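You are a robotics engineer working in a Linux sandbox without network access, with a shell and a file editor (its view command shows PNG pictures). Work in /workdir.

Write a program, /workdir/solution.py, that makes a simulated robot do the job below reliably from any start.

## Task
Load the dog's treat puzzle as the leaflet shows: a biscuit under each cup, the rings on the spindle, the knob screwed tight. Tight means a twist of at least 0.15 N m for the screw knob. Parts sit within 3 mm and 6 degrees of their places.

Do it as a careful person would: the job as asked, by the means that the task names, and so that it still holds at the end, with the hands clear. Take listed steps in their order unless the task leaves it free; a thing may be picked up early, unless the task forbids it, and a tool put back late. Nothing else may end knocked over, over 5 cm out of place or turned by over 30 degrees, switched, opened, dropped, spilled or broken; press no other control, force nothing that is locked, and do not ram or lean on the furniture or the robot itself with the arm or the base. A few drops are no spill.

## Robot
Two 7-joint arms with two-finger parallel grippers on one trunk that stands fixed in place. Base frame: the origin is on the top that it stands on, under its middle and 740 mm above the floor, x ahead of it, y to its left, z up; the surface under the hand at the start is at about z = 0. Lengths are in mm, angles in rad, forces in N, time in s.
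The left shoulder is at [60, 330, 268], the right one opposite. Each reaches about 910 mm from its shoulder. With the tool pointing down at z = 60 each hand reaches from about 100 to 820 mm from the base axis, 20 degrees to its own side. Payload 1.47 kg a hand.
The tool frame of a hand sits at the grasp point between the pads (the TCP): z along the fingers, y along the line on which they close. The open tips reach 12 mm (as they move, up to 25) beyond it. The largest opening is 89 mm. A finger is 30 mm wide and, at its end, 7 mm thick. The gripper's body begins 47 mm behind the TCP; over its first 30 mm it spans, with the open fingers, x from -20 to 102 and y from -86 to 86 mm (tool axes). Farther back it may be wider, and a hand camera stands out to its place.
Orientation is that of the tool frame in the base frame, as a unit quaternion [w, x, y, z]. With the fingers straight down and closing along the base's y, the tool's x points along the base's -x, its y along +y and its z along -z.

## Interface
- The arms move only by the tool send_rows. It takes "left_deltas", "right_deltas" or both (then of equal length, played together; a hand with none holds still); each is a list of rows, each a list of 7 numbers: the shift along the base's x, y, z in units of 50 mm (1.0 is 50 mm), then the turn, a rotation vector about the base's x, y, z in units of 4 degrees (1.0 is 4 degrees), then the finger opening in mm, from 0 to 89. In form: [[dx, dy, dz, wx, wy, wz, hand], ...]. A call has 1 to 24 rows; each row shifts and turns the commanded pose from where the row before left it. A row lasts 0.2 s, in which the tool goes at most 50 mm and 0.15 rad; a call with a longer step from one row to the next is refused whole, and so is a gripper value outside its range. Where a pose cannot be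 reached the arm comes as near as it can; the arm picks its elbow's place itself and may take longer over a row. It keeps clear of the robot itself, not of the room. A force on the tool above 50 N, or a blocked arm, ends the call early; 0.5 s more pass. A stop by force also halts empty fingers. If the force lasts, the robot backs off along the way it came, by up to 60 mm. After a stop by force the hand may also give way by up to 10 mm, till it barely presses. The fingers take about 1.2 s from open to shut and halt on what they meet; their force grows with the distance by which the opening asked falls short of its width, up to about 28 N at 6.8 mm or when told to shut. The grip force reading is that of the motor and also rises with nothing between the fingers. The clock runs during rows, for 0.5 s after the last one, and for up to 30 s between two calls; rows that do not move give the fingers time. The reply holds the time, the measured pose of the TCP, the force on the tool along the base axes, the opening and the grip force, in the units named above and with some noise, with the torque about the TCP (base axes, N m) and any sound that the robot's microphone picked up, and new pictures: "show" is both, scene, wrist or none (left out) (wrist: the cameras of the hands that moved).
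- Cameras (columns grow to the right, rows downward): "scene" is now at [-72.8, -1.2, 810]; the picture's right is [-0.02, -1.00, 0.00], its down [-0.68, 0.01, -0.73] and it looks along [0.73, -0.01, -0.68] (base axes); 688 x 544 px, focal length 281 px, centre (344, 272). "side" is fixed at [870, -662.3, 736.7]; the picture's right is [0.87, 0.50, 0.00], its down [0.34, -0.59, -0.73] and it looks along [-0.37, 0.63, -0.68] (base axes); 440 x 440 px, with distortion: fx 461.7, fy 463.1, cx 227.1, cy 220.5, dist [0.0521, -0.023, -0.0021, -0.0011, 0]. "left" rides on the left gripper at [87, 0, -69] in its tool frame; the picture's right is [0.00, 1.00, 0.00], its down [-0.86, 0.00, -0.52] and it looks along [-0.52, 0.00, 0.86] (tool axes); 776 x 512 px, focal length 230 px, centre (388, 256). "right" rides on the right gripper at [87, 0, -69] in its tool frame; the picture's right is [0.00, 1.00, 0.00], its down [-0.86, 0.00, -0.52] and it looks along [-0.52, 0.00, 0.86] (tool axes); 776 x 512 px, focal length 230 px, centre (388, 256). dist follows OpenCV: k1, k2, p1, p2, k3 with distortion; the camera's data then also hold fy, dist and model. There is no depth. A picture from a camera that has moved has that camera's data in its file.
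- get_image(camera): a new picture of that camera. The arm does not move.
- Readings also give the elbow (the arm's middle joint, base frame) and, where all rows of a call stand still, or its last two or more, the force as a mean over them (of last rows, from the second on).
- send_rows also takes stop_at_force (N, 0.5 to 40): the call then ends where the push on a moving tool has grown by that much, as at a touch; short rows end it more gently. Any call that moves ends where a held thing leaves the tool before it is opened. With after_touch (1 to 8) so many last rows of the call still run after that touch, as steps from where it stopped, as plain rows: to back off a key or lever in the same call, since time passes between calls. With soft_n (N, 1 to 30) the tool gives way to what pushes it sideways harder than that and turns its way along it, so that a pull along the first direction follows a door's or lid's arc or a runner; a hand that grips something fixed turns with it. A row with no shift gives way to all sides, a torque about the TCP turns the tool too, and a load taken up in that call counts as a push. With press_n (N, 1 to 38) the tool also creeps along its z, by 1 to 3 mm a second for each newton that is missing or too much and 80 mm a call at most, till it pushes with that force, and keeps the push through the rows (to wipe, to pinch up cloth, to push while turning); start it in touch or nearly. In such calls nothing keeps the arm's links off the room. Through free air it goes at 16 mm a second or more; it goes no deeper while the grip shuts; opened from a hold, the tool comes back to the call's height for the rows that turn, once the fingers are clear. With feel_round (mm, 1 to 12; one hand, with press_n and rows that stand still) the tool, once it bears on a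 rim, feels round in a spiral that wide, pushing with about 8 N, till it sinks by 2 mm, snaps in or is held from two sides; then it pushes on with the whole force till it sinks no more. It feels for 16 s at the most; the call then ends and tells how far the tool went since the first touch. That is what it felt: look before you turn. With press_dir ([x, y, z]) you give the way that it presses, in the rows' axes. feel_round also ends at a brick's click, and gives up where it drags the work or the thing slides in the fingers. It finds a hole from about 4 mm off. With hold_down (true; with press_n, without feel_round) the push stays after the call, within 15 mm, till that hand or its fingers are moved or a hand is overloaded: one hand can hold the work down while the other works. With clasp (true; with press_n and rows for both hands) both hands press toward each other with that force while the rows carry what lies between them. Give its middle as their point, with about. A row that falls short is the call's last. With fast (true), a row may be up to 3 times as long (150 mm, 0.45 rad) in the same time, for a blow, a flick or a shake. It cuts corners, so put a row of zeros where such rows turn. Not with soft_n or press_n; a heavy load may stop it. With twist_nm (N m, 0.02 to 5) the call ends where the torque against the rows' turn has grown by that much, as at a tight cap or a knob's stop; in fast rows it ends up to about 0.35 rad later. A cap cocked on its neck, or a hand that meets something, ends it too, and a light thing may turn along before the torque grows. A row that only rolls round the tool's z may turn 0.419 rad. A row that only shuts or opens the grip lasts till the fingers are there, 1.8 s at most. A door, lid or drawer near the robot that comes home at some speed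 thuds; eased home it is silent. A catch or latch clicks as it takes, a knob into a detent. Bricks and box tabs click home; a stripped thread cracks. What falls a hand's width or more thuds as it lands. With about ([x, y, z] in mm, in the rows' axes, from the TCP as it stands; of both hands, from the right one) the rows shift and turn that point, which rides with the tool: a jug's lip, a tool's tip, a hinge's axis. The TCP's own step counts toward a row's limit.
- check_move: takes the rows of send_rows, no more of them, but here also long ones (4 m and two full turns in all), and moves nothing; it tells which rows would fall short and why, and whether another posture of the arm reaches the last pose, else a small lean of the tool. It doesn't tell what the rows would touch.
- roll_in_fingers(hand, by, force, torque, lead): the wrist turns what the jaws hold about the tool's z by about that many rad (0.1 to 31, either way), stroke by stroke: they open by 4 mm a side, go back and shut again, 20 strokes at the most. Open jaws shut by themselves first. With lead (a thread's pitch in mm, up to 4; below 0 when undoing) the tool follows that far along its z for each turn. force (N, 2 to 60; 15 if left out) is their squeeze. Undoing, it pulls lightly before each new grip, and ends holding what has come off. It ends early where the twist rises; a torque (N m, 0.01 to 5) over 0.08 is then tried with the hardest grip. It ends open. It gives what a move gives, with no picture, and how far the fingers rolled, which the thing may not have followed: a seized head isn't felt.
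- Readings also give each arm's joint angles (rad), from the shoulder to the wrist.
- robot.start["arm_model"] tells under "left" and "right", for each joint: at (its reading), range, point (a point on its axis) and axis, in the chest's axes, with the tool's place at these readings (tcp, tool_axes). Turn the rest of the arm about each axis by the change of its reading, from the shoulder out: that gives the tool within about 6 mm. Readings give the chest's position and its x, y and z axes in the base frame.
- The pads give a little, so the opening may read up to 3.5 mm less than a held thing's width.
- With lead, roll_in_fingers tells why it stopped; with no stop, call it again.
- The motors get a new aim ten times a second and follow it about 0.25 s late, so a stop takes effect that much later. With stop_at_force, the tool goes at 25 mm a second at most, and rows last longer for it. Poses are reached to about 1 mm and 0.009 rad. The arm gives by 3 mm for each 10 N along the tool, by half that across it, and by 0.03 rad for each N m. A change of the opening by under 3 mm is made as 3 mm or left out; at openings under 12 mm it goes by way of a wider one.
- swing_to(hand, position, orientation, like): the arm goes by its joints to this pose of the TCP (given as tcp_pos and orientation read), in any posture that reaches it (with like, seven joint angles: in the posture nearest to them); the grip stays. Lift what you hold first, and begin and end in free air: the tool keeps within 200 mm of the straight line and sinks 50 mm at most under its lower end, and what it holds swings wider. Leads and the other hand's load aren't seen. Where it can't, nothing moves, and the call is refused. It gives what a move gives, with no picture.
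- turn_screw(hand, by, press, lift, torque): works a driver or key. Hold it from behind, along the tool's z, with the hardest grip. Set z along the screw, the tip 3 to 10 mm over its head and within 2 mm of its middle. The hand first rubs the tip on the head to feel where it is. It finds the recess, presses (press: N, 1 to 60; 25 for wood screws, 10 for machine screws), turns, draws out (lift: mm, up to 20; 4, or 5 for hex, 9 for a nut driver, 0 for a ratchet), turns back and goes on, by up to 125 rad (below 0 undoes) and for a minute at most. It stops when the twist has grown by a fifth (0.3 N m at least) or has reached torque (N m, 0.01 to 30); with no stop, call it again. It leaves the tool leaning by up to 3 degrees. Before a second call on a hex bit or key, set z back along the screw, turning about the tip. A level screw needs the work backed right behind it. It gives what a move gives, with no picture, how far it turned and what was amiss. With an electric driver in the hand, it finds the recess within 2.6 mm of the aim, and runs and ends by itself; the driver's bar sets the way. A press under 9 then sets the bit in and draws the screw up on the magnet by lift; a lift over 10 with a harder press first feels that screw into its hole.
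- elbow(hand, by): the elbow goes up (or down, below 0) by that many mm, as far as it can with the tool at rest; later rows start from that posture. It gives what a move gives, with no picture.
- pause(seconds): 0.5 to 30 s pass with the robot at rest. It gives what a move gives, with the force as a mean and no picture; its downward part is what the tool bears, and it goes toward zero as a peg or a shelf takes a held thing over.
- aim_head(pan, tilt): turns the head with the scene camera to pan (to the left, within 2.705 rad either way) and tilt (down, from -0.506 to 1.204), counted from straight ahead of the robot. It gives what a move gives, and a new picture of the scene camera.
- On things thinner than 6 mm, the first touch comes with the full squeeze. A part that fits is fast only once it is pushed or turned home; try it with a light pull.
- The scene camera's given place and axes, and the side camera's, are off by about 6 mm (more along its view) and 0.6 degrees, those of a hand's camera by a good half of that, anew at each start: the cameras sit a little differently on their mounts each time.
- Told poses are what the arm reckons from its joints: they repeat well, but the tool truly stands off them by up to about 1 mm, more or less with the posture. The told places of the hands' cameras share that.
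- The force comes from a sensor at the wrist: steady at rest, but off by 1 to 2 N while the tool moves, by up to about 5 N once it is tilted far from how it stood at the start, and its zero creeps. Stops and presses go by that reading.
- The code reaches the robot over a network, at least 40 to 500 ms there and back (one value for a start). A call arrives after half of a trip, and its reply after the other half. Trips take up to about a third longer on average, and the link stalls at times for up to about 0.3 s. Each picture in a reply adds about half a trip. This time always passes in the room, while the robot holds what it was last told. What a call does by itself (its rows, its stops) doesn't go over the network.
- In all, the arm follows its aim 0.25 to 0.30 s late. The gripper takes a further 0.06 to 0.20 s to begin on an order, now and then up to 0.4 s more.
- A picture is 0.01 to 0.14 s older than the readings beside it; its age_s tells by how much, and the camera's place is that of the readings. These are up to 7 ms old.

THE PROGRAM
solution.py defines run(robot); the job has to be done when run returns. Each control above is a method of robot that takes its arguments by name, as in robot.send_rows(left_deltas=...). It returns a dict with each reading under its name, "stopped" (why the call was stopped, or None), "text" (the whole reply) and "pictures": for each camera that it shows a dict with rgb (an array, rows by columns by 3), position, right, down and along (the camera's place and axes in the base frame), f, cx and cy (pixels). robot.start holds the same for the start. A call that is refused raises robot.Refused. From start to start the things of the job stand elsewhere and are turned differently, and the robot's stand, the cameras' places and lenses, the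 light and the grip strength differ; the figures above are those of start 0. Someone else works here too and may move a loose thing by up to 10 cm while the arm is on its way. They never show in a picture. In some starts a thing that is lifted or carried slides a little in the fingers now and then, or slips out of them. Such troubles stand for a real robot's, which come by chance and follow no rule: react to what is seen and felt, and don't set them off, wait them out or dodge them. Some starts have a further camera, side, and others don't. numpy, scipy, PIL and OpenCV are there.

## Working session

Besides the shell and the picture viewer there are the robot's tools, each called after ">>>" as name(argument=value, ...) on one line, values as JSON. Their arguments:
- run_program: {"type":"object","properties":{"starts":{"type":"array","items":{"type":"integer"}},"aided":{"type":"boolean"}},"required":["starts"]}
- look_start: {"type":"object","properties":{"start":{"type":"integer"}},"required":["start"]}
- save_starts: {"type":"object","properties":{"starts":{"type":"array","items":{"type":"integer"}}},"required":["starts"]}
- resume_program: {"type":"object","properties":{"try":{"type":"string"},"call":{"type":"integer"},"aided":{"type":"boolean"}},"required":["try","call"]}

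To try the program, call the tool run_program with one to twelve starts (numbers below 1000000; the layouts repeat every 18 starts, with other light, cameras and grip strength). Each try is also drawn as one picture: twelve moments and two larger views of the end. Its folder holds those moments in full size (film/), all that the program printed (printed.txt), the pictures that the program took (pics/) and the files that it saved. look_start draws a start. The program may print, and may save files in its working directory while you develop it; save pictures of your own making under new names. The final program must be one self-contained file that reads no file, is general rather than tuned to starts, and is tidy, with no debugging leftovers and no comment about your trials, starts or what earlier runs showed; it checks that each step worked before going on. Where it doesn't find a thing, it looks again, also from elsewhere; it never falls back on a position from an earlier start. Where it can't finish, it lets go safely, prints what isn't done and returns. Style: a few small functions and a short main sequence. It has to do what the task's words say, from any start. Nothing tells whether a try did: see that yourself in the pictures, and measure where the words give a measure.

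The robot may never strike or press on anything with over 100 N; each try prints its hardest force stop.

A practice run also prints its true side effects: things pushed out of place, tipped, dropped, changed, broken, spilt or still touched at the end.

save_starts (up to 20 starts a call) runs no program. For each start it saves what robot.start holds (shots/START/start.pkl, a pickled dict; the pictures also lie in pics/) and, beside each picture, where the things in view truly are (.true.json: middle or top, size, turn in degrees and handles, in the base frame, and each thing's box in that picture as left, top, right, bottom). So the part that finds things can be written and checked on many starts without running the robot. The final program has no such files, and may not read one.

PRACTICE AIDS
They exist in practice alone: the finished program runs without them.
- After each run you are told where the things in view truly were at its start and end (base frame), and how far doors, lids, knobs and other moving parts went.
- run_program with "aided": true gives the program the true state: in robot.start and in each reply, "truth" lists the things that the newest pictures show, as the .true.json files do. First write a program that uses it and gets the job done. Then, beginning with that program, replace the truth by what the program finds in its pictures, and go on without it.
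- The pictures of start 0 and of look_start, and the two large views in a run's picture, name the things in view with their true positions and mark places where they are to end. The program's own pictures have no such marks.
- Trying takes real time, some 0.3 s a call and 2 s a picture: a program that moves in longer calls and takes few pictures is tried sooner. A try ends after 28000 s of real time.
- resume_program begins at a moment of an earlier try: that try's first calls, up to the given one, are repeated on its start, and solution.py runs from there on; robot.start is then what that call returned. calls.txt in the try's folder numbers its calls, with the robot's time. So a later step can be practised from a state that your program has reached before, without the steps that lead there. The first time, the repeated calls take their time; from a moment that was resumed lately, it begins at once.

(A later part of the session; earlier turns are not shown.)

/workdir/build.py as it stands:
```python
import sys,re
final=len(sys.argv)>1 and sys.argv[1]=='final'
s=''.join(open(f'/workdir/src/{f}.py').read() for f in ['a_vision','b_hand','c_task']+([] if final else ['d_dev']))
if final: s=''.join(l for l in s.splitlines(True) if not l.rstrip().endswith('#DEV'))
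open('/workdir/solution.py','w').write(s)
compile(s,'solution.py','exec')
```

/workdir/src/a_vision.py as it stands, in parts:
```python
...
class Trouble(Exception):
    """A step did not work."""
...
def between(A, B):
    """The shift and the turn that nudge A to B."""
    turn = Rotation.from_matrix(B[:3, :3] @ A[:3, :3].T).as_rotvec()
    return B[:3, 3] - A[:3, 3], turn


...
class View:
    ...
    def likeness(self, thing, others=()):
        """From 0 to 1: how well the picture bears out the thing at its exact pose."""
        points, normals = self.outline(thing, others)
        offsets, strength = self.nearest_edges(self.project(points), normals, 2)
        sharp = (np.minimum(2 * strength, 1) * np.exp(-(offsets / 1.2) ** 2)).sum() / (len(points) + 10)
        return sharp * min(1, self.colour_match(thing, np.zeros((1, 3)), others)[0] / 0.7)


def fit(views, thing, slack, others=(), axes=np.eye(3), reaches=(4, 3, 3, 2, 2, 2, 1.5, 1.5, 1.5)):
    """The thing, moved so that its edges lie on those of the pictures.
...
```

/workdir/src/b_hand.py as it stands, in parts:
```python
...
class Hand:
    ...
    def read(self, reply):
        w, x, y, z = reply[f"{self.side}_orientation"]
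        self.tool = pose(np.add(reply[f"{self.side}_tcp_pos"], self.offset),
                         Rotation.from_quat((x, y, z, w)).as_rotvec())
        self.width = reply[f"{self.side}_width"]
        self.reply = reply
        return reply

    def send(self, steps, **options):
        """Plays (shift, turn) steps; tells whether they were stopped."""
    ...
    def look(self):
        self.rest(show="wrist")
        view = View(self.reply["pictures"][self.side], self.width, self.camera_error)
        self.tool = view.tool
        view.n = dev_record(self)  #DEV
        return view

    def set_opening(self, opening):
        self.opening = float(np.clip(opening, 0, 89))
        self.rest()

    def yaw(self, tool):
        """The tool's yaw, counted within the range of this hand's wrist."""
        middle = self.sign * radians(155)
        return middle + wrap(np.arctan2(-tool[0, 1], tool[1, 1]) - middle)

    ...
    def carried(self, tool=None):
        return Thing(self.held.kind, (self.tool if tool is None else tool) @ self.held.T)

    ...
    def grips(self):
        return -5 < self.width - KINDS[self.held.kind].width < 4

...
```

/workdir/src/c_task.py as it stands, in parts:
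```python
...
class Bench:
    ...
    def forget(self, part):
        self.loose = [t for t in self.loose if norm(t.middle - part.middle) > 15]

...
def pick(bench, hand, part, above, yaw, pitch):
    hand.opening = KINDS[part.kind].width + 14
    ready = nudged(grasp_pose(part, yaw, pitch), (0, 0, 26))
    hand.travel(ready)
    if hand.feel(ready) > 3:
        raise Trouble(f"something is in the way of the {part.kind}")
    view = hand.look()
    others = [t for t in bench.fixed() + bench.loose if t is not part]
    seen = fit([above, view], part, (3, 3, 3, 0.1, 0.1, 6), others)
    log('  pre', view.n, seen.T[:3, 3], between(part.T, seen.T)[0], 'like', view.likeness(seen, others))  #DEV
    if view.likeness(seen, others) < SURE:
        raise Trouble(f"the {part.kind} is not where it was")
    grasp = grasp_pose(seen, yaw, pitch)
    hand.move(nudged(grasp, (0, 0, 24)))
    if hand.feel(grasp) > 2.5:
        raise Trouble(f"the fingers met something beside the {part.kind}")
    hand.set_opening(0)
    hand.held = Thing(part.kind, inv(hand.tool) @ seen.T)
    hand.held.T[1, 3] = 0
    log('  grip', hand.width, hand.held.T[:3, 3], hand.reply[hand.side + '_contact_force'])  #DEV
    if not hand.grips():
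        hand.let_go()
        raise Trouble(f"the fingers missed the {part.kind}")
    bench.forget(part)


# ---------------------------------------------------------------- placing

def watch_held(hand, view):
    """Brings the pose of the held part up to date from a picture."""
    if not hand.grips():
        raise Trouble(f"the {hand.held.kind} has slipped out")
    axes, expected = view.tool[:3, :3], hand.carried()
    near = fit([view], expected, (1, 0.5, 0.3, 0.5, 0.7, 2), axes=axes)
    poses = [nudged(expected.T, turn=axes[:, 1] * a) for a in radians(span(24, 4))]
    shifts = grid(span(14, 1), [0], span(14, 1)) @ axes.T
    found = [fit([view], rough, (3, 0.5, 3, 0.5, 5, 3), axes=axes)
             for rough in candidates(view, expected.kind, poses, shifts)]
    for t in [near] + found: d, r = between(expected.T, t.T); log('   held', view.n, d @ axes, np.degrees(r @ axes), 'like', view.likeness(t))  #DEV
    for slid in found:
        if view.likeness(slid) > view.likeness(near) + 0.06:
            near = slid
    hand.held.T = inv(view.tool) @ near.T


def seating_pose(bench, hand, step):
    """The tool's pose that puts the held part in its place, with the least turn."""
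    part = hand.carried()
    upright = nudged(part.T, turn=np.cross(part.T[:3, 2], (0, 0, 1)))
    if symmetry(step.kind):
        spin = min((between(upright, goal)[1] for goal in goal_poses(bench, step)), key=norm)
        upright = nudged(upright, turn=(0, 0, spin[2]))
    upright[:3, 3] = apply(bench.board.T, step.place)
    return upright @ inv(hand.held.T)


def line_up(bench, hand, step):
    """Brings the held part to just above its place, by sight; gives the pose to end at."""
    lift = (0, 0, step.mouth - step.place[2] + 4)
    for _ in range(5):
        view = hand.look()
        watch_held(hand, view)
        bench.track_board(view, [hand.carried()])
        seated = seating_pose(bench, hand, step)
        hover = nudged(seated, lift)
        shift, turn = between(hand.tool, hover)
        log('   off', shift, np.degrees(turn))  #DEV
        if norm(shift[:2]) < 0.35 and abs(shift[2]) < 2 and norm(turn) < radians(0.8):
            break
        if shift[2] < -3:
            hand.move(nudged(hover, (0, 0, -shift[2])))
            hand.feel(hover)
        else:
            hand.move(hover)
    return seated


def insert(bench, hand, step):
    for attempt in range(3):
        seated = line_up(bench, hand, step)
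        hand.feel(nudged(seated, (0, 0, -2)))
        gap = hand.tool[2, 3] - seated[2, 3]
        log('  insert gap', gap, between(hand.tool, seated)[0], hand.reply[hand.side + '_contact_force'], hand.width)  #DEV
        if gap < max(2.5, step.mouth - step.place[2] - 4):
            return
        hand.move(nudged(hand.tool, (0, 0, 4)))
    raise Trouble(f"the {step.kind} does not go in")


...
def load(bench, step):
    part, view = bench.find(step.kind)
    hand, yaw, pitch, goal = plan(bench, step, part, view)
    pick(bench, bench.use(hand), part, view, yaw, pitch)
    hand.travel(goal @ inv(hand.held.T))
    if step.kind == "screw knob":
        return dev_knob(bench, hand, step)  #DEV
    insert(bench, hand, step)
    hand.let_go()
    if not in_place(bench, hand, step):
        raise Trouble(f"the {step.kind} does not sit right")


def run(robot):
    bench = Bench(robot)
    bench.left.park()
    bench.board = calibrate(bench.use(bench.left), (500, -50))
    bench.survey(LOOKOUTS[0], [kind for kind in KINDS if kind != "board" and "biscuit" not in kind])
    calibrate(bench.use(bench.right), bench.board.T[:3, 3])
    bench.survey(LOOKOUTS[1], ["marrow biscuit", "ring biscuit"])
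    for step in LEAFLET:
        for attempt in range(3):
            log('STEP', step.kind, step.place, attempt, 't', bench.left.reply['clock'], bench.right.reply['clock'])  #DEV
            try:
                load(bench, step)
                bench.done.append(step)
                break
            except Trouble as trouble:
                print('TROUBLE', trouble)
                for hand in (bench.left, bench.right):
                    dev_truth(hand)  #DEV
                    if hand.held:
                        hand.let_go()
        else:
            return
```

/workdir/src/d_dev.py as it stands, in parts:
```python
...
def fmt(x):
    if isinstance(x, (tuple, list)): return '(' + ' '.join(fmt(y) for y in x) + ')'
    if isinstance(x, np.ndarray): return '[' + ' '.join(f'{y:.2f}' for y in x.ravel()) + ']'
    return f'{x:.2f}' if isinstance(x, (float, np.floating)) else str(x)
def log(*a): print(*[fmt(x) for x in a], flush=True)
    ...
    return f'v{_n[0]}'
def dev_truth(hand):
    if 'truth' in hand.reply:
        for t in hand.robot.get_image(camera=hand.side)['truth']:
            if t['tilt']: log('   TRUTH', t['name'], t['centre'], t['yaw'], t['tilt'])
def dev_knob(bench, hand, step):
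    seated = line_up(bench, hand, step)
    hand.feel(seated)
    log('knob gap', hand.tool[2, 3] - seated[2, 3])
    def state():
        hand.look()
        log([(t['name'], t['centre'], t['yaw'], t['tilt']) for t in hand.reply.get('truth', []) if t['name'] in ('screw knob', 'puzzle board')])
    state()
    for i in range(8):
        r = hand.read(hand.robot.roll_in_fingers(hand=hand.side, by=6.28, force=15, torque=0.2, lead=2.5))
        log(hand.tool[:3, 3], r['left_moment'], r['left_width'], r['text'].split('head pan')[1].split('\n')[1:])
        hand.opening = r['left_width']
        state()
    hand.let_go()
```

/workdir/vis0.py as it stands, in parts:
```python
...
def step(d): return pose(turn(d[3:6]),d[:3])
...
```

View /workdir/view/a.png

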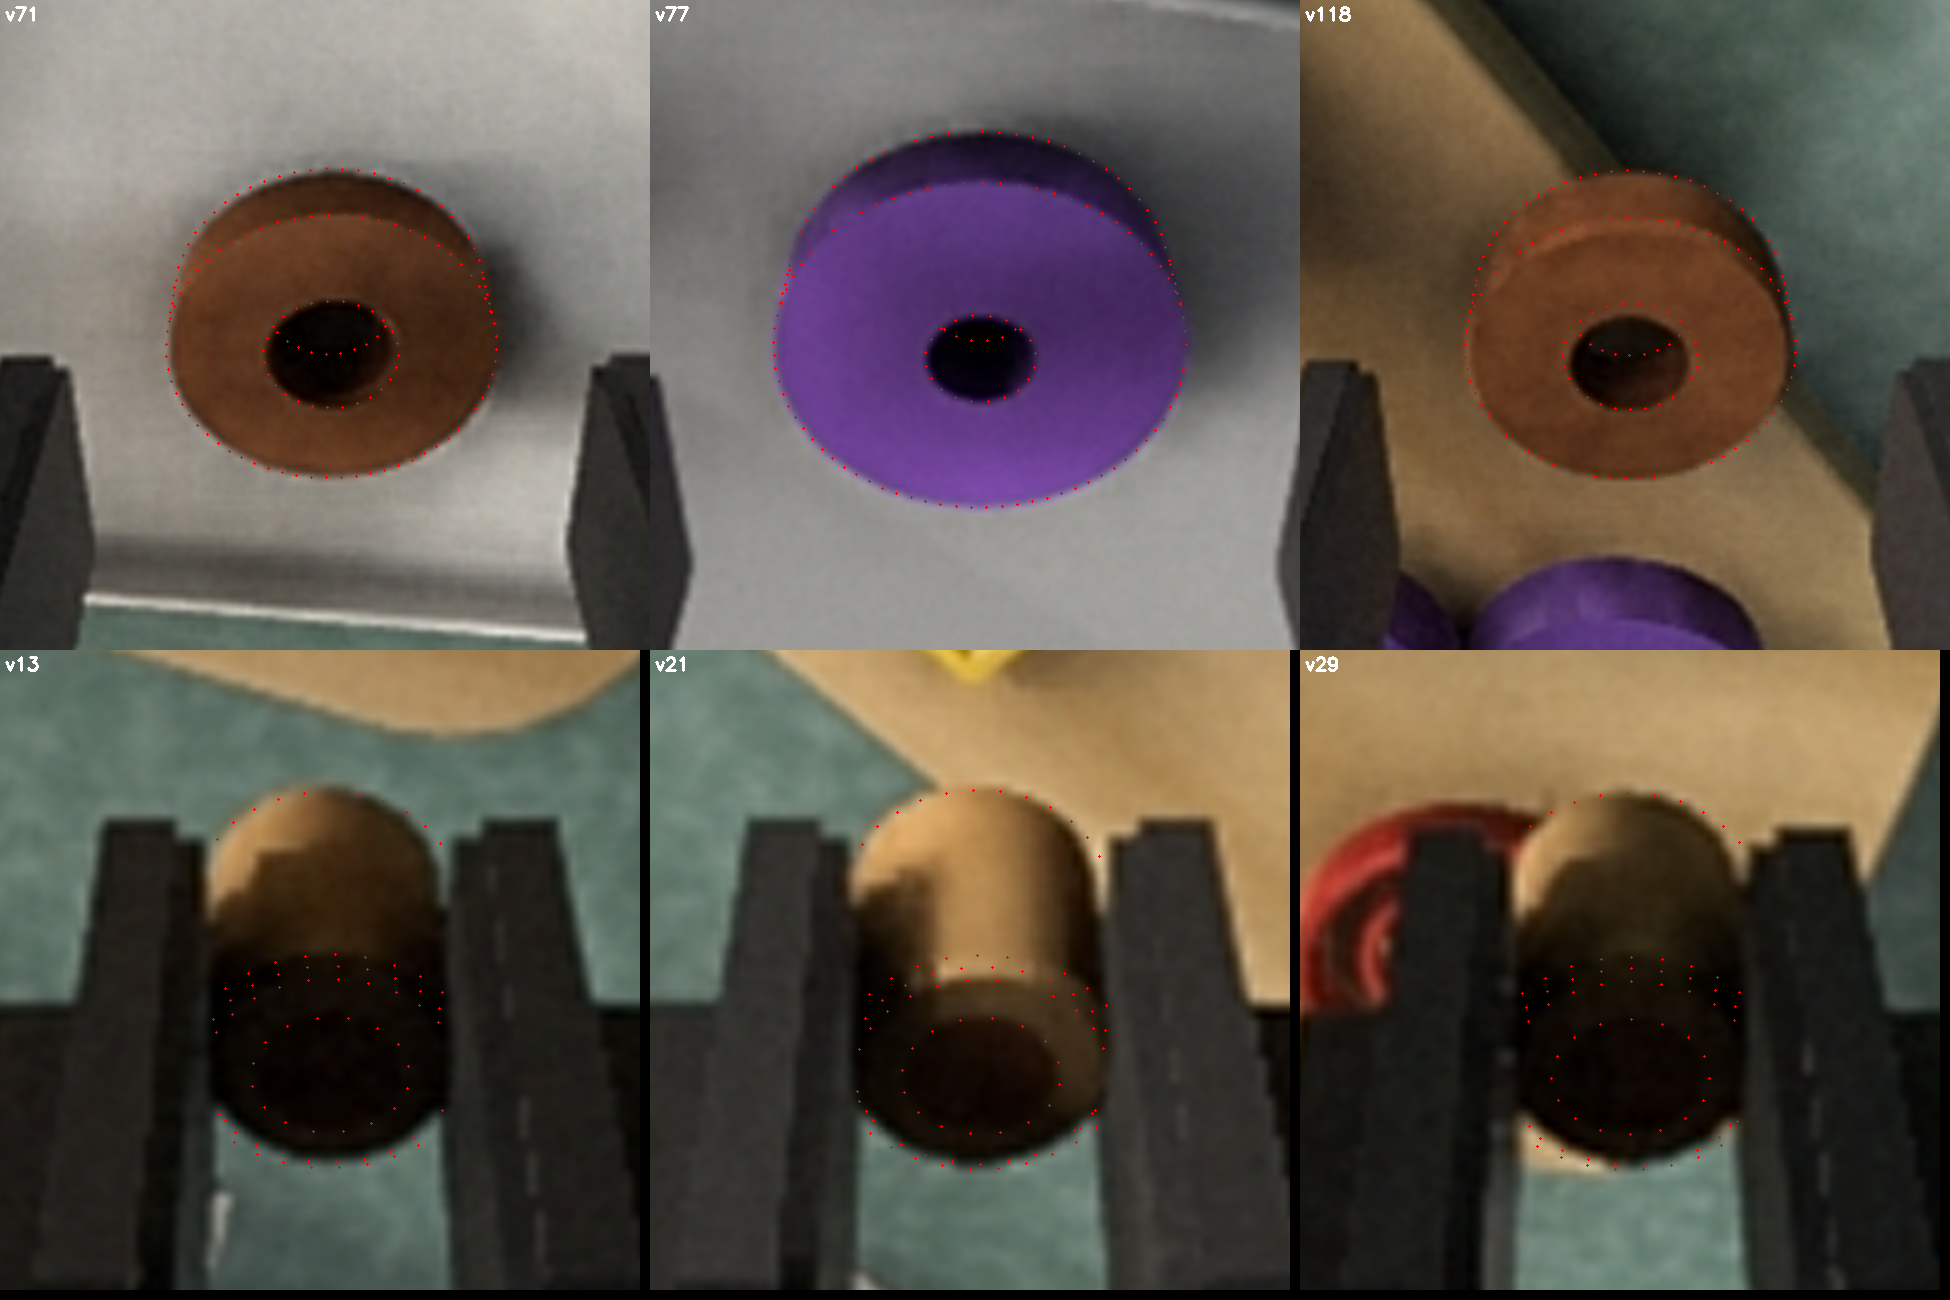

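```bash
cd /workdir && python3 - <<'EOF'
import re
s=open('src/c_task.py').read()
a=s.index('def watch_held'); b=s.index('def seating_pose')
s=s[:a]+'''def watch_held(hand, view):
    """Brings the pose of the held part up to date from a picture."""
    if not hand.grips():
        raise Trouble(f"the {hand.held.kind} has slipped out")
    axes, expected = view.tool[:3, :3], hand.carried()
    near = fit([view], expected, (0.1, 0.5, 2, 0.5, 2, 2), axes=axes)
    d, r = between(expected.T, near.T); log('   held', view.n, d @ axes, np.degrees(r @ axes), 'like', view.likeness(near), 'w', hand.width, dev_held(hand))  #DEV


'''+s[b:]
s=s.replace("for _ in range(5):\n        view = hand.look()\n        watch_held","for _ in range(3):\n        view = hand.look()\n        watch_held")
s=s.replace("norm(shift[:2]) < 0.35 and","norm(shift[:2]) < 0.6 and")
s=s.replace('''        raise Trouble(f"the fingers missed the {part.kind}")
    bench.forget(part)
''','''        raise Trouble(f"the fingers missed the {part.kind}")
    bench.forget(part)
    watch_held(hand, hand.look())
''')
s=s.replace('''        if gap < max(2.5, step.mouth - step.place[2] - 4):
            return
''','''        if gap < (12.5 if step.kind == "screw knob" else 2.5):
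            return
''')
s=s.replace('''    if step.kind == "screw knob":
        return dev_knob(bench, hand, step)  #DEV
    insert(bench, hand, step)
''','''    insert(bench, hand, step)
    if step.kind == "screw knob":
        dev_knob(bench, hand, step)  #DEV
''')
open('src/c_task.py','w').write(s)
s=open('src/d_dev.py').read()
a=s.index('def dev_truth')
s=s[:a]+'''def dev_truth(hand):
    if 'truth' in hand.reply:
        for t in hand.robot.get_image(camera='scene')['truth']:
            if t['tilt']: log('   TRUTH', t['name'], t['centre'], t['yaw'], t['tilt'])
def dev_held(hand):
    c = hand.carried()
    ts = [t for t in hand.reply.get('truth', []) if t['name'] == c.kind]
    if not ts: return ''
    t = min(ts, key=lambda t: norm(np.array(t['centre']) - c.middle))
    return 'TRUE ' + fmt((np.array(t['centre']) - c.middle) @ hand.tool[:3, :3]) + f" tilt {t['tilt']}"
def dev_knob(bench, hand, step):
    def state():
        r = hand.robot.get_image(camera=hand.side)
        log('   ', [(t['name'], t['centre'], t['yaw'], t['tilt']) for t in r.get('truth', []) if t['name'] in ('screw knob', 'puzzle board')])
    state()
    for i in range(4):
        r = hand.read(hand.robot.roll_in_fingers(hand=hand.side, by=25, force=15, torque=0.16, lead=1.75))
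        log('  roll', hand.tool[:3, 3], r[hand.side + '_moment'], hand.width, r['stopped'], r['text'].split('head pan')[1].split('\\n')[1:])
        hand.opening = hand.width
        state()
        if 'twist' in r['text']: break
    m0 = r[hand.side + '_moment']
    hand.set_opening(0)
    log('  shut', hand.reply[hand.side + '_moment'], hand.reply[hand.side + '_contact_force'], hand.width)
    for k in range(12):
        st = hand.send([(np.zeros(3), (0, 0, radians(-1)))] * 2)
        log('  twist', k, hand.reply[hand.side + '_moment'], hand.reply[hand.side + '_contact_force'], np.degrees(hand.yaw(hand.tool)))
        if abs(hand.reply[hand.side + '_moment'][2] - m0[2]) > 0.25 or st: break
    state()
'''
open('src/d_dev.py','w').write(s)
EOF
sed -i 's/                for hand in (bench.left, bench.right):\n                    dev_truth/XX/' src/c_task.py
python3 - <<'EOF'
s=open('/workdir/src/c_task.py').read()
s=s.replace('''                for hand in (bench.left, bench.right):
                    dev_truth(hand)  #DEV
''','''                dev_truth(bench.left)  #DEV
                for hand in (bench.left, bench.right):
''')
open('/workdir/src/c_task.py','w').write(s)
EOF
python3 build.py; nproc
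```

```text
2
```

>>> run_program(starts=[0,1,3,4,5,6,7,8,9,10,11,12], aided=true)

```text
start 0: the program ran to its end; ended at 697 s after 287 calls; force stops 0; side effects: none; picture: runs/007_start0/film.png
truly, at the start (base frame, mm): puzzle board middle [493.0, -83.0, 46.0], turned 173.0 degrees; marrow biscuit middle [560.0, -416.0, 14.0], turned 107.0 degrees; red puzzle cup middle [476.0, 158.0, 28.0], turned 119.0 degrees; marrow biscuit middle [545.0, -369.0, 14.0], turned 107.0 degrees; yellow puzzle cup middle [471.0, 241.0, 28.0], turned 115.0 degrees; marrow biscuit middle [531.0, -321.0, 14.0], turned 107.0 degrees; green puzzle cup middle [466.0, 306.0, 28.0], turned 80.0 degrees; marrow biscuit middle [516.0, -273.0, 14.0], turned 107.0 degrees; blue puzzle cup middle [458.0, 369.0, 28.0], turned 120.0 degrees; ring biscuit middle [481.0, -404.0, 10.0], turned 107.0 degrees; chew ring middle [552.0, 172.0, 10.0], turned -18.0 degrees; ring biscuit middle [457.0, -328.0, 10.0], turned 107.0 degrees; chew ring middle [545.0, 275.0, 10.0], turned 95.0 degrees; screw knob middle [537.0, 360.0, 18.0], turned 95.0 degrees; leaflet middle [219.0, -17.0, 133.0], turned 89.0 degrees; treat tray middle [500.0, -356.0, 7.0], turned 107.0 degrees
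truly, at the end (base frame, mm): puzzle board middle [492.0, -82.0, 46.0], turned 173.0 degrees; marrow biscuit middle [594.0, -53.0, 31.0], turned 166.0 degrees; red puzzle cup middle [583.0, -136.0, 45.0], turned 79.0 degrees; marrow biscuit middle [400.0, -28.0, 31.0], turned 160.0 degrees; yellow puzzle cup middle [390.0, -111.0, 45.0], turned 83.0 degrees; marrow biscuit middle [389.0, -111.0, 31.0], turned 160.0 degrees; green puzzle cup middle [594.0, -53.0, 45.0], turned 50.0 degrees; marrow biscuit middle [583.0, -136.0, 31.0], turned 115.0 degrees; blue puzzle cup middle [398.0, -26.0, 45.0], turned 29.0 degrees; ring biscuit middle [493.0, -82.0, 57.0], turned 145.0 degrees; chew ring middle [492.0, -81.0, 69.0], turned 20.0 degrees; ring biscuit middle [491.0, -82.0, 33.0], turned 130.0 degrees; chew ring middle [492.0, -82.0, 45.0], turned 73.0 degrees; screw knob middle [492.0, -82.0, 89.0], turned 51.0 degrees; treat tray middle [500.0, -356.0, 7.0], turned 107.0 degrees; leaflet middle [219.0, -17.0, 133.0], turned 89.0 degrees
2 -0.03 -0.02] like 0.88
   off [-0.60 0.31 -0.55] [-0.05 0.13 0.00]
   held v86 [-0.01 -0.08 -0.36] [-0.02 0.33 0.00] like 0.58 w 46.80 TRUE [-1.28 0.36 -1.26] tilt 0
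   board v86 [493.59 -84.28 0.05] [0.02 -0.03 -0.00] like 0.88
   off [-0.60 0.29 -0.59] [-0.05 0.13 0.00]
  insert gap -0.81 [0.24 -0.94 0.81] (0.00 0.30 0.90) 50.00
   board v87 [493.45 -84.02 0.04] [0.01 -0.01 0.01] like 0.86
  check v87 [0.11 0.33 0.31] [0.01 -0.31 0.00] like 0.76
STEP screw knob (0 0 74.50) 0 t 504.20 469.30
   cand v88 screw knob [538.11 359.39 2.16] 0.63
  plan 0.25 left [180.00 0.00] gap 50.00
  pre v89 [538.16 359.51 4.31] [0.06 0.12 2.16] like 0.66
  grip 35.60 [0.46 0.00 27.28] (-0.30 0.10 0.00)
   held v90 [0.00 -0.05 0.08] [-0.02 0.12 0.00] like 0.37 w 35.60 TRUE [-1.28 -0.60 0.22] tilt 0
   held v91 [-0.01 -0.19 0.29] [0.00 0.17 -0.00] like 0.57 w 35.60 TRUE [-0.99 -0.21 0.19] tilt 0
   board v91 [493.73 -84.25 0.19] [0.02 -0.03 -0.02] like 0.89
   off [0.10 -0.53 -11.90] [0.09 0.30 -0.00]
   held v92 [-0.00 -0.14 0.29] [-0.02 0.13 0.00] like 0.56 w 35.60 TRUE [-1.66 -0.28 -0.07] tilt 0
   board v92 [493.88 -84.09 0.08] [0.01 -0.02 -0.01] like 0.89
   off [-0.36 0.09 0.26] [0.08 -0.21 0.00]
   stop stopped in row 4 (left hand): the force on the tool changed by as much as was asked; the c [493.32 -83.70 112.60] (0.50 -0.50 0.30)
  insert gap 10.73 [0.34 -0.26 -10.73] (0.50 -0.50 0.30) 35.60
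    ((puzzle board (493.00 -83.00 46.00) 173.00 0) (screw knob (493.00 -83.00 99.00) 58.00 0))
  roll [492.52 -83.30 108.10] (-0.02 -0.10 0.00) 53.60 None (fingers rolled: 19.199 strokes: 7)
    ((puzzle board (492.00 -82.00 46.00) 173.00 0) (screw knob (492.00 -82.00 94.00) 40.00 0))
  roll [492.82 -82.70 104.10] (0.02 -0.08 0.01) 53.20 None (fingers rolled: 15.708 strokes: 6)
    ((puzzle board (492.00 -82.00 46.00) 173.00 0) (screw knob (492.00 -82.00 90.00) -135.00 0))
  roll [492.92 -82.60 103.20] (0.06 -0.03 0.00) 53.20 the twist at the wrist rose to the torque asked for (fingers rolled: 2.304 strokes: 3 stopped: the twist at the wrist rose to the torque asked for)
    ((puzzle board (492.00 -82.00 46.00) 173.00 0) (screw knob (492.00 -82.00 89.00) 52.00 0))
  shut (0.06 -0.02 0.00) (-0.10 -0.20 -0.10) 34.80
  twist 0 (0.07 0.00 0.36) (-1.00 0.10 0.00) 5.96
    ((puzzle board (492.00 -82.00 46.00) 173.00 0) (screw knob (492.00 -82.00 89.00) 51.00 0))
   board v93 [493.80 -83.06 -0.82] [0.01 -0.25 -0.04] like 0.52
  check v93 [-0.21 0.50 0.81] [0.52 0.89 0.01] like 0.66

start 1: the program ran to its end; ended at 290 s after 179 calls; force stops 0; side effects: marrow roll0 broken; marrow roll1 broken; picture: runs/007_start1/film.png
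truly, at the start (base frame, mm): puzzle board middle [483.0, -11.0, 46.0], turned -165.0 degrees; marrow biscuit middle [487.0, -419.0, 14.0], turned 75.0 degrees; red puzzle cup middle [450.0, 174.0, 28.0], turned 90.0 degrees; marrow biscuit middle [500.0, -371.0, 14.0], turned 75.0 degrees; yellow puzzle cup middle [450.0, 239.0, 28.0], turned 110.0 degrees; marrow biscuit middle [513.0, -322.0, 14.0], turned 75.0 degrees; green puzzle cup middle [450.0, 304.0, 28.0], turned 75.0 degrees; marrow biscuit middle [526.0, -274.0, 14.0], turned 75.0 degrees; blue puzzle cup middle [448.0, 368.0, 28.0], turned 115.0 degrees; ring biscuit middle [427.0, -366.0, 10.0], turned 75.0 degrees; chew ring middle [530.0, 168.0, 10.0], turned 163.0 degrees; ring biscuit middle [448.0, -289.0, 10.0], turned 75.0 degrees; chew ring middle [526.0, 266.0, 10.0], turned 90.0 degrees; screw knob middle [526.0, 352.0, 18.0], turned 90.0 degrees; treat tray middle [468.0, -336.0, 7.0], turned 75.0 degrees; leaflet middle [189.0, -7.0, 133.0], turned 86.0 degrees
truly, at the end (base frame, mm): puzzle board middle [483.0, -11.0, 46.0], turned -165.0 degrees; marrow biscuit middle [313.0, -65.0, 8.0], turned -125.0 degrees; red puzzle cup middle [450.0, 174.0, 28.0], turned 90.0 degrees; marrow biscuit middle [401.0, -78.0, 31.0], turned 118.0 degrees; yellow puzzle cup middle [450.0, 239.0, 28.0], turned 110.0 degrees; marrow biscuit middle [314.0, -125.0, 9.0], turned 78.0 degrees; green puzzle cup middle [450.0, 304.0, 28.0], turned 75.0 degrees; marrow biscuit middle [588.0, -25.0, 31.0], turned 75.0 degrees; blue puzzle cup middle [448.0, 368.0, 28.0], turned 115.0 degrees; ring biscuit middle [427.0, -366.0, 10.0], turned 75.0 degrees; chew ring middle [530.0, 168.0, 10.0], turned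 163.0 degrees; ring biscuit middle [448.0, -289.0, 10.0], turned 75.0 degrees; chew ring middle [526.0, 266.0, 10.0], turned 90.0 degrees; screw knob middle [526.0, 352.0, 18.0], turned 90.0 degrees; leaflet middle [189.0, -7.0, 133.0], turned 86.0 degrees; parts tray middle [490.0, 272.0, 7.0], turned 90.0 degrees

   board v50 [483.12 -9.88 0.06] [0.07 0.01 0.01] like 0.75
   off [0.62 0.32 -34.79] [-0.13 -0.02 0.00]
   stop stopped in row 3 (right hand): the force on the tool changed by as much as was asked; the  [399.72 -75.93 97.25] (0.90 0.90 1.80)
   held v51 [0.00 0.02 0.78] [0.01 -0.34 0.00] like 0.30 w 16.00 TRUE [-1.71 0.70 0.30] tilt 2
   board v51 [483.00 -9.86 -0.24] [0.07 0.04 0.03] like 0.76
   off [-0.82 -0.24 -31.98] [-0.18 0.01 0.00]
   stop stopped in row 2 (right hand): the force on the tool changed by as much as was asked; the  [398.52 -76.43 97.15] (0.60 0.80 2.40)
   held v52 [0.00 -0.01 0.75] [0.00 -0.39 0.00] like 0.29 w 16.00 TRUE [-1.56 0.17 0.49] tilt 2
   board v52 [483.17 -9.92 0.01] [0.09 0.01 -0.03] like 0.75
   off [0.24 0.11 -31.97] [0.16 0.26 0.00]
   stop stopped in row 3 (right hand): the force on the tool changed by as much as was asked; the  [399.12 -75.73 97.25] (1.00 0.60 1.80)
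   stop stopped in row 3 (right hand): the force on the tool changed by as much as was asked; the  [398.82 -75.73 97.25] (1.20 0.70 2.30)
  insert gap 41.30 [0.22 -0.35 -41.30] (1.20 0.70 2.30) 16.00
   held v53 [0.00 0.16 0.75] [0.04 -0.52 0.01] like 0.28 w 16.00 TRUE [-1.08 0.54 1.15] tilt 3
   board v53 [482.94 -9.81 -0.05] [0.09 0.00 -0.02] like 0.75
   off [0.45 0.34 -34.70] [-0.08 -0.04 0.00]
   stop stopped in row 3 (right hand): the force on the tool changed by as much as was asked; the  [399.32 -76.03 97.15] (0.90 0.70 1.70)
   held v54 [0.00 -0.00 0.63] [0.01 -0.89 0.00] like 0.29 w 16.00 TRUE [-2.05 0.46 0.52] tilt 4
   board v54 [482.99 -9.87 0.05] [0.09 0.03 0.03] like 0.76
   off [-0.29 -0.25 -31.94] [-0.09 -0.02 0.00]
   stop stopped in row 3 (right hand): the force on the tool changed by as much as was asked; the  [399.72 -75.73 96.45] (0.70 0.80 2.80)
   held v55 [0.00 0.03 0.65] [0.02 -0.87 0.01] like 0.29 w 16.00 TRUE [-1.66 0.12 1.06] tilt 4
   board v55 [483.04 -9.90 -0.13] [0.07 0.00 0.03] like 0.76
   off [-0.17 0.02 -31.67] [0.23 -0.22 -0.00]
   stop stopped in row 2 (right hand): the force on the tool changed by as much as was asked; the  [399.62 -76.33 96.55] (0.90 0.60 3.20)
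   stop stopped in row 3 (right hand): the force on the tool changed by as much as was asked; the  [399.52 -75.43 96.75] (0.80 0.90 2.70)
  insert gap 40.94 [-0.58 -0.67 -40.94] (0.80 0.90 2.70) 16.00
TROUBLE the marrow biscuit does not go in
   TRUTH marrow biscuit (397.00 -78.00 73.00) -177.00 5
   TRUTH marrow biscuit (331.00 -106.00 12.00) 113.00 100

start 3: the program ran to its end; ended at 520 s after 268 calls; force stops 0; side effects: marrow roll1 broken; marrow roll2 broken; marrow roll3 broken; treat ring0 broken; picture: runs/007_start3/film.png
truly, at the start (base frame, mm): puzzle board middle [480.0, -24.0, 46.0], turned -160.0 degrees; marrow biscuit middle [472.0, -426.0, 14.0], turned 74.0 degrees; red puzzle cup middle [432.0, 157.0, 28.0], turned -169.0 degrees; marrow biscuit middle [486.0, -378.0, 14.0], turned 74.0 degrees; yellow puzzle cup middle [437.0, 241.0, 28.0], turned 106.0 degrees; marrow biscuit middle [501.0, -330.0, 14.0], turned 74.0 degrees; green puzzle cup middle [442.0, 306.0, 28.0], turned 71.0 degrees; marrow biscuit middle [515.0, -282.0, 14.0], turned 74.0 degrees; blue puzzle cup middle [444.0, 370.0, 28.0], turned 111.0 degrees; ring biscuit middle [413.0, -372.0, 10.0], turned 74.0 degrees; chew ring middle [519.0, 160.0, 10.0], turned 131.0 degrees; ring biscuit middle [436.0, -295.0, 10.0], turned 74.0 degrees; chew ring middle [515.0, 263.0, 10.0], turned 86.0 degrees; screw knob middle [521.0, 349.0, 18.0], turned 86.0 degrees; treat tray middle [455.0, -343.0, 7.0], turned 74.0 degrees; leaflet middle [192.0, -65.0, 133.0], turned 91.0 degrees
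truly, at the end (base frame, mm): puzzle board middle [480.0, -24.0, 46.0], turned -160.0 degrees; marrow biscuit middle [374.0, -20.0, 31.0], turned 123.0 degrees; red puzzle cup middle [587.0, -30.0, 45.0], turned -163.0 degrees; marrow biscuit middle [586.0, -29.0, 31.0], turned 109.0 degrees; yellow puzzle cup middle [403.0, -98.0, 45.0], turned 110.0 degrees; marrow biscuit middle [556.0, 49.0, 31.0], turned 169.0 degrees; green puzzle cup middle [558.0, 49.0, 45.0], turned 21.0 degrees; marrow biscuit middle [403.0, -98.0, 31.0], turned 109.0 degrees; blue puzzle cup middle [371.0, -18.0, 45.0], turned 55.0 degrees; ring biscuit middle [413.0, -372.0, 10.0], turned 76.0 degrees; chew ring middle [519.0, 160.0, 10.0], turned 131.0 degrees; ring biscuit middle [481.0, -25.0, 33.0], turned 109.0 degrees; chew ring middle [480.0, -24.0, 45.0], turned 61.0 degrees; screw knob middle [521.0, 349.0, 18.0], turned 86.0 degrees; treat tray middle [455.0, -343.0, 7.0], turned 74.0 degrees; parts tray middle [479.0, 271.0, 7.0], turned 86.0 degrees
: the force on the tool changed by as much as was asked; the [479.58 -26.02 52.84] (0.10 0.00 1.00)
  insert gap 0.35 [-0.65 0.14 -0.35] (0.10 0.00 1.00) 39.20
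   board v71 [479.62 -24.94 0.03] [0.02 0.06 -0.02] like 0.77
  check v71 [-0.08 -0.84 -0.72] [-0.57 0.19 -0.00] like 0.80
STEP chew ring (0 0 38.50) 0 t 375.50 412.50
   cand v72 chew ring [515.56 262.10 2.65] 0.87
  plan 0.06 left [170.00 0.00] gap 20.49
  pre v73 [515.69 262.25 2.78] [0.13 0.15 0.13] like 0.84
  grip 46.40 [0.40 0.00 25.35] (-0.90 -0.70 0.40)
   held v74 [-0.01 -0.01 -0.40] [-0.03 0.29 0.00] like 0.59 w 46.40 TRUE [-0.98 0.13 -0.76] tilt 0
   held v75 [-0.01 -0.01 -0.52] [-0.07 0.16 0.00] like 0.59 w 46.40 TRUE [-1.50 0.91 -1.30] tilt 0
   board v75 [481.27 -24.92 -0.12] [0.01 0.05 -0.20] like 0.88
   off [1.53 0.15 -12.72] [0.09 -0.07 0.00]
   held v76 [-0.01 -0.08 -0.48] [-0.05 0.19 0.00] like 0.62 w 46.40 TRUE [-1.07 0.12 -1.28] tilt 0
   board v76 [481.19 -24.85 -0.13] [-0.01 0.04 0.03] like 0.90
   off [-0.60 -0.36 -0.75] [0.08 0.39 0.00]
   held v77 [-0.01 -0.03 -0.49] [-0.05 0.15 0.00] like 0.62 w 46.40 TRUE [-1.15 0.10 -1.45] tilt 0
   board v77 [481.31 -24.91 -0.16] [0.02 0.07 0.00] like 0.89
   off [0.32 -0.38 0.39] [0.07 -0.10 -0.00]
   stop stopped in row 15 (left hand): the force on the tool changed by as much as was asked; the  [480.64 -24.63 62.73] (-0.30 -0.30 0.40)
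  insert gap -0.96 [0.40 -0.01 0.96] (-0.30 -0.30 0.40) 49.50
   board v78 [481.17 -25.14 -0.23] [-0.01 0.04 0.02] like 0.87
  check v78 [0.30 0.03 0.19] [-0.27 -0.05 0.00] like 0.86
STEP ring biscuit (0 0 50.50) 0 t 451.20 416.60
   cand v79 ring biscuit [412.81 -372.68 3.30] 0.75
  plan 0.06 right [170.00 0.00] gap 50.00
  pre v80 [412.90 -372.60 3.97] [0.09 0.09 0.67] like 0.79
  grip 38.10 [-0.20 0.00 25.48] (-0.20 -0.40 1.80)
TROUBLE the ring biscuit has slipped out
STEP ring biscuit (0 0 50.50) 1 t 455.60 475.30
   cand v83 ring biscuit [410.53 -374.09 0.08] 0.63
   cand v84 ring biscuit [411.70 -373.40 0.64] 0.54
  plan 0.04 right [180.00 0.00] gap 50.00
  pre v85 [411.79 -374.44 2.89] [0.09 -1.04 2.25] like 0.52
  grip 36.30 [-0.64 0.00 25.76] (0.00 -0.20 0.30)
TROUBLE the fingers missed the ring biscuit
STEP ring biscuit (0 0 50.50) 2 t 482.00 502.20
   cand v86 ring biscuit [412.13 -373.25 0.24] 0.55
  plan 0.03 right [180.00 0.00] gap 50.00
  pre v87 [412.85 -372.35 3.42] [0.72 0.90 3.18] like 0.53
  grip 36.10 [-0.53 0.00 26.02] (0.10 -0.10 0.70)
TROUBLE the fingers missed the ring biscuit

start 4: the program ran to its end; ended at 481 s after 259 calls; force stops 0; side effects: puzzle tray is still touched; picture: runs/007_start4/film.png
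truly, at the start (base frame, mm): puzzle board middle [481.0, -56.0, 46.0], turned 96.0 degrees; marrow biscuit middle [550.0, -430.0, 14.0], turned 90.0 degrees; red puzzle cup middle [423.0, 179.0, 28.0], turned 68.0 degrees; marrow biscuit middle [550.0, -380.0, 14.0], turned 90.0 degrees; yellow puzzle cup middle [435.0, 242.0, 28.0], turned 107.0 degrees; marrow biscuit middle [550.0, -330.0, 14.0], turned 90.0 degrees; green puzzle cup middle [438.0, 306.0, 28.0], turned 72.0 degrees; marrow biscuit middle [550.0, -280.0, 14.0], turned 90.0 degrees; blue puzzle cup middle [439.0, 370.0, 28.0], turned 112.0 degrees; ring biscuit middle [478.0, -395.0, 10.0], turned 90.0 degrees; chew ring middle [516.0, 163.0, 10.0], turned 65.0 degrees; ring biscuit middle [478.0, -315.0, 10.0], turned 90.0 degrees; chew ring middle [512.0, 265.0, 10.0], turned 87.0 degrees; screw knob middle [516.0, 350.0, 18.0], turned 87.0 degrees; leaflet middle [208.0, -25.0, 133.0], turned 105.0 degrees; treat tray middle [510.0, -355.0, 7.0], turned 90.0 degrees
truly, at the end (base frame, mm): puzzle board middle [481.0, -56.0, 46.0], turned 96.0 degrees; marrow biscuit middle [512.0, 46.0, 31.0], turned 141.0 degrees; red puzzle cup middle [451.0, -158.0, 45.0], turned 13.0 degrees; marrow biscuit middle [429.0, 37.0, 31.0], turned 141.0 degrees; yellow puzzle cup middle [429.0, 36.0, 45.0], turned 97.0 degrees; marrow biscuit middle [534.0, -149.0, 31.0], turned 111.0 degrees; green puzzle cup middle [533.0, -149.0, 45.0], turned 36.0 degrees; marrow biscuit middle [450.0, -158.0, 31.0], turned 97.0 degrees; blue puzzle cup middle [510.0, 45.0, 45.0], turned 96.0 degrees; ring biscuit middle [481.0, -57.0, 57.0], turned 127.0 degrees; chew ring middle [516.0, 163.0, 10.0], turned 65.0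 degrees; ring biscuit middle [482.0, -56.0, 33.0], turned 127.0 degrees; chew ring middle [482.0, -56.0, 45.0], turned 73.0 degrees; screw knob middle [516.0, 350.0, 18.0], turned 87.0 degrees; parts tray middle [477.0, 272.0, 7.0], turned 87.0 degrees; treat tray middle [510.0, -355.0, 7.0], turned 90.0 degrees
] [-0.21 0.06 -0.02] like 0.80
   off [-0.18 -0.54 -0.08] [0.04 0.15 0.00]
  insert gap -0.51 [0.37 -0.48 0.51] (-0.60 0.00 3.20) 49.60
   board v74 [482.06 -55.26 -0.33] [-0.24 0.03 0.01] like 0.74
  check v74 [0.16 0.25 0.07] [0.20 0.01 -0.00] like 0.88
STEP ring biscuit (0 0 50.50) 0 t 403.20 372.40
   cand v75 ring biscuit [478.93 -395.94 3.45] 0.84
  plan 0.03 right [180.00 0.00] gap 50.00
  pre v76 [478.98 -395.77 3.90] [0.05 0.17 0.45] like 0.74
  grip 39.60 [0.11 0.00 26.63] (-0.40 -0.30 2.90)
   held v77 [-0.01 -0.17 0.19] [-0.01 1.70 0.00] like 0.37 w 39.60 TRUE [-1.23 -0.49 0.14] tilt 0
   held v78 [-0.00 -0.18 0.89] [-0.07 0.90 0.02] like 0.44 w 39.60 TRUE [-0.72 -0.81 -0.30] tilt 0
   board v78 [482.01 -56.37 -0.09] [-0.06 0.10 -0.89] like 0.75
   off [0.97 -1.19 -11.69] [0.26 -0.19 0.00]
   held v79 [-0.00 -0.16 1.00] [-0.05 1.55 0.02] like 0.47 w 39.60 TRUE [-1.47 -0.50 0.32] tilt 0
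   board v79 [482.28 -56.45 -0.31] [-0.04 0.10 0.01] like 0.75
   off [-0.18 0.19 0.47] [-0.25 -0.18 0.00]
   stop stopped in row 12 (right hand): the force on the tool changed by as much as was asked; the [481.82 -56.86 77.33] (-0.40 -0.20 1.10)
  insert gap 0.51 [0.52 0.37 -0.51] (-0.40 -0.20 1.10) 39.60
   board v80 [482.18 -56.69 -0.49] [-0.08 0.07 0.02] like 0.73
  check v80 [-0.67 -0.73 -0.75] [-0.52 0.09 0.00] like 0.72
STEP chew ring (0 0 62.50) 0 t 406.90 437.30
   cand v81 chew ring [516.61 164.54 3.36] 0.87
  plan 0.94 left [140.00 0.00] gap 7.16
  pre v82 [516.66 164.66 3.68] [0.05 0.11 0.31] like 0.77
   stop stopped in row 6 (left hand): the force on the tool changed by as much as was asked; the c [517.58 165.13 33.14] (-0.20 0.60 0.70)
TROUBLE the fingers met something beside the chew ring
STEP chew ring (0 0 62.50) 1 t 454.10 440.70
   cand v83 chew ring [516.55 164.83 3.37] 0.87
  plan 0.98 left [140.00 0.00] gap 7.17
  pre v84 [516.54 164.82 3.08] [-0.01 -0.01 -0.29] like 0.80
   stop stopped in row 7 (left hand): the force on the tool changed by as much as was asked; the c [516.48 163.93 33.04] (0.00 -0.10 1.10)
TROUBLE the fingers met something beside the chew ring
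STEP chew ring (0 0 62.50) 2 t 467.20 440.70
   cand v85 chew ring [516.70 164.47 3.26] 0.87
  plan 0.98 left [140.00 0.00] gap 7.06
  pre v86 [516.74 164.56 3.52] [0.04 0.09 0.26] like 0.79
   stop stopped in row 7 (left hand): the force on the tool changed by as much as was asked; the c [516.88 164.73 32.64] (-0.40 0.80 1.20)
TROUBLE the fingers met something beside the chew ring

start 5: the program ran to its end; ended at 766 s after 325 calls; force stops 0; side effects: none; picture: runs/007_start5/film.png
truly, at the start (base frame, mm): puzzle board middle [494.0, -46.0, 46.0], turned -158.0 degrees; marrow biscuit middle [589.0, -398.0, 14.0], turned 91.0 degrees; red puzzle cup middle [477.0, 176.0, 28.0], turned 85.0 degrees; marrow biscuit middle [588.0, -348.0, 14.0], turned 91.0 degrees; yellow puzzle cup middle [482.0, 241.0, 28.0], turned 105.0 degrees; marrow biscuit middle [587.0, -298.0, 14.0], turned 91.0 degrees; green puzzle cup middle [488.0, 306.0, 28.0], turned 70.0 degrees; marrow biscuit middle [587.0, -248.0, 14.0], turned 91.0 degrees; blue puzzle cup middle [491.0, 370.0, 28.0], turned 110.0 degrees; ring biscuit middle [516.0, -364.0, 10.0], turned 91.0 degrees; chew ring middle [554.0, 180.0, 10.0], turned 85.0 degrees; ring biscuit middle [515.0, -284.0, 10.0], turned 91.0 degrees; chew ring middle [560.0, 262.0, 10.0], turned 85.0 degrees; screw knob middle [567.0, 348.0, 18.0], turned 85.0 degrees; leaflet middle [205.0, -23.0, 133.0], turned 92.0 degrees; treat tray middle [548.0, -324.0, 7.0], turned 91.0 degrees
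truly, at the end (base frame, mm): puzzle board middle [494.0, -45.0, 46.0], turned -158.0 degrees; marrow biscuit middle [569.0, 30.0, 31.0], turned 110.0 degrees; red puzzle cup middle [601.0, -49.0, 45.0], turned 62.0 degrees; marrow biscuit middle [387.0, -42.0, 31.0], turned 142.0 degrees; yellow puzzle cup middle [418.0, -121.0, 45.0], turned 112.0 degrees; marrow biscuit middle [418.0, -121.0, 31.0], turned 112.0 degrees; green puzzle cup middle [570.0, 30.0, 45.0], turned 23.0 degrees; marrow biscuit middle [600.0, -48.0, 31.0], turned 112.0 degrees; blue puzzle cup middle [385.0, -42.0, 45.0], turned 58.0 degrees; ring biscuit middle [494.0, -46.0, 57.0], turned 127.0 degrees; chew ring middle [493.0, -45.0, 45.0], turned 77.0 degrees; ring biscuit middle [493.0, -44.0, 33.0], turned 98.0 degrees; chew ring middle [494.0, -45.0, 69.0], turned 76.0 degrees; screw knob middle [494.0, -45.0, 89.0], turned 33.0 degrees; treat tray middle [548.0, -324.0, 7.0], turned 91.0 degrees; leaflet middle [205.0, -23.0, 133.0], turned 92.0 degrees
1.71] tilt 0
   board v100 [495.61 -48.21 0.04] [0.07 0.11 0.03] like 0.86
   off [0.32 -0.32 -0.16] [0.06 0.00 -0.00]
   stop stopped in row 9 (left hand): the force on the tool changed by as much as was asked; the c [496.47 -47.95 86.58] (-0.30 -0.40 0.90)
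  insert gap -0.88 [-0.75 -0.22 0.88] (-0.30 -0.40 0.90) 49.60
   board v101 [496.07 -48.16 -0.01] [0.05 0.16 0.02] like 0.86
  check v101 [1.17 -0.43 0.26] [-0.36 0.26 0.00] like 0.81
STEP screw knob (0 0 74.50) 0 t 570.70 516.60
   cand v102 screw knob [569.52 346.81 2.32] 0.68
  plan 0.08 left [180.00 0.00] gap 50.00
  pre v103 [569.65 346.66 3.40] [0.13 -0.14 1.08] like 0.67
  grip 35.90 [-0.61 0.00 26.58] (0.20 -0.30 0.40)
   held v104 [0.00 -0.05 0.37] [-0.05 0.18 0.01] like 0.43 w 35.90 TRUE [-2.94 -0.87 -0.46] tilt 0
   held v105 [-0.01 0.06 0.25] [-0.03 0.05 0.00] like 0.61 w 35.90 TRUE [-2.76 -0.46 -0.64] tilt 0
   board v105 [495.99 -48.29 -0.14] [0.03 0.11 -0.03] like 0.86
   off [0.16 0.74 -12.36] [-0.04 -0.43 -0.00]
   held v106 [-0.01 0.08 0.31] [-0.08 0.15 0.01] like 0.61 w 35.90 TRUE [-2.64 0.13 -0.21] tilt 0
   board v106 [496.24 -48.19 0.14] [0.03 0.09 0.01] like 0.88
   off [0.22 0.31 -0.54] [-0.07 0.05 -0.00]
   stop stopped in row 5 (left hand): the force on the tool changed by as much as was asked; the c [496.57 -48.35 111.38] (0.00 -0.60 0.30)
  insert gap 10.16 [0.33 -0.37 -10.16] (0.00 -0.60 0.30) 35.70
    ((puzzle board (494.00 -46.00 46.00) -158.00 0) (screw knob (494.00 -46.00 99.00) 47.00 0))
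  roll [495.77 -47.55 106.78] (0.04 0.07 -0.01) 53.50 None (fingers rolled: 18.5 strokes: 7)
    ((puzzle board (494.00 -46.00 46.00) -158.00 0) (screw knob (494.00 -46.00 94.00) 66.00 0))
  roll [495.37 -47.95 102.28] (0.10 0.04 -0.01) 53.50 None (fingers rolled: 16.232 strokes: 6)
    ((puzzle board (494.00 -46.00 46.00) -158.00 0) (screw knob (494.00 -46.00 90.00) -145.00 0))
  roll [495.07 -47.05 101.98] (0.08 0.07 -0.01) 53.10 the twist at the wrist rose to the torque asked for (fingers rolled: 2.286 strokes: 3 stopped: the twist at the wrist rose to the torque asked for)
    ((puzzle board (494.00 -46.00 46.00) -158.00 0) (screw knob (494.00 -46.00 89.00) 35.00 0))
  shut (0.09 -0.02 0.13) (-0.70 0.80 2.70) 35.30
  twist 0 (0.47 0.19 0.35) (0.40 -1.00 1.00) 15.51
    ((puzzle board (494.00 -45.00 46.00) -158.00 0) (screw knob (494.00 -45.00 89.00) 33.00 0))
   board v107 [494.75 -47.67 0.47] [0.21 -0.19 0.28] like 0.61
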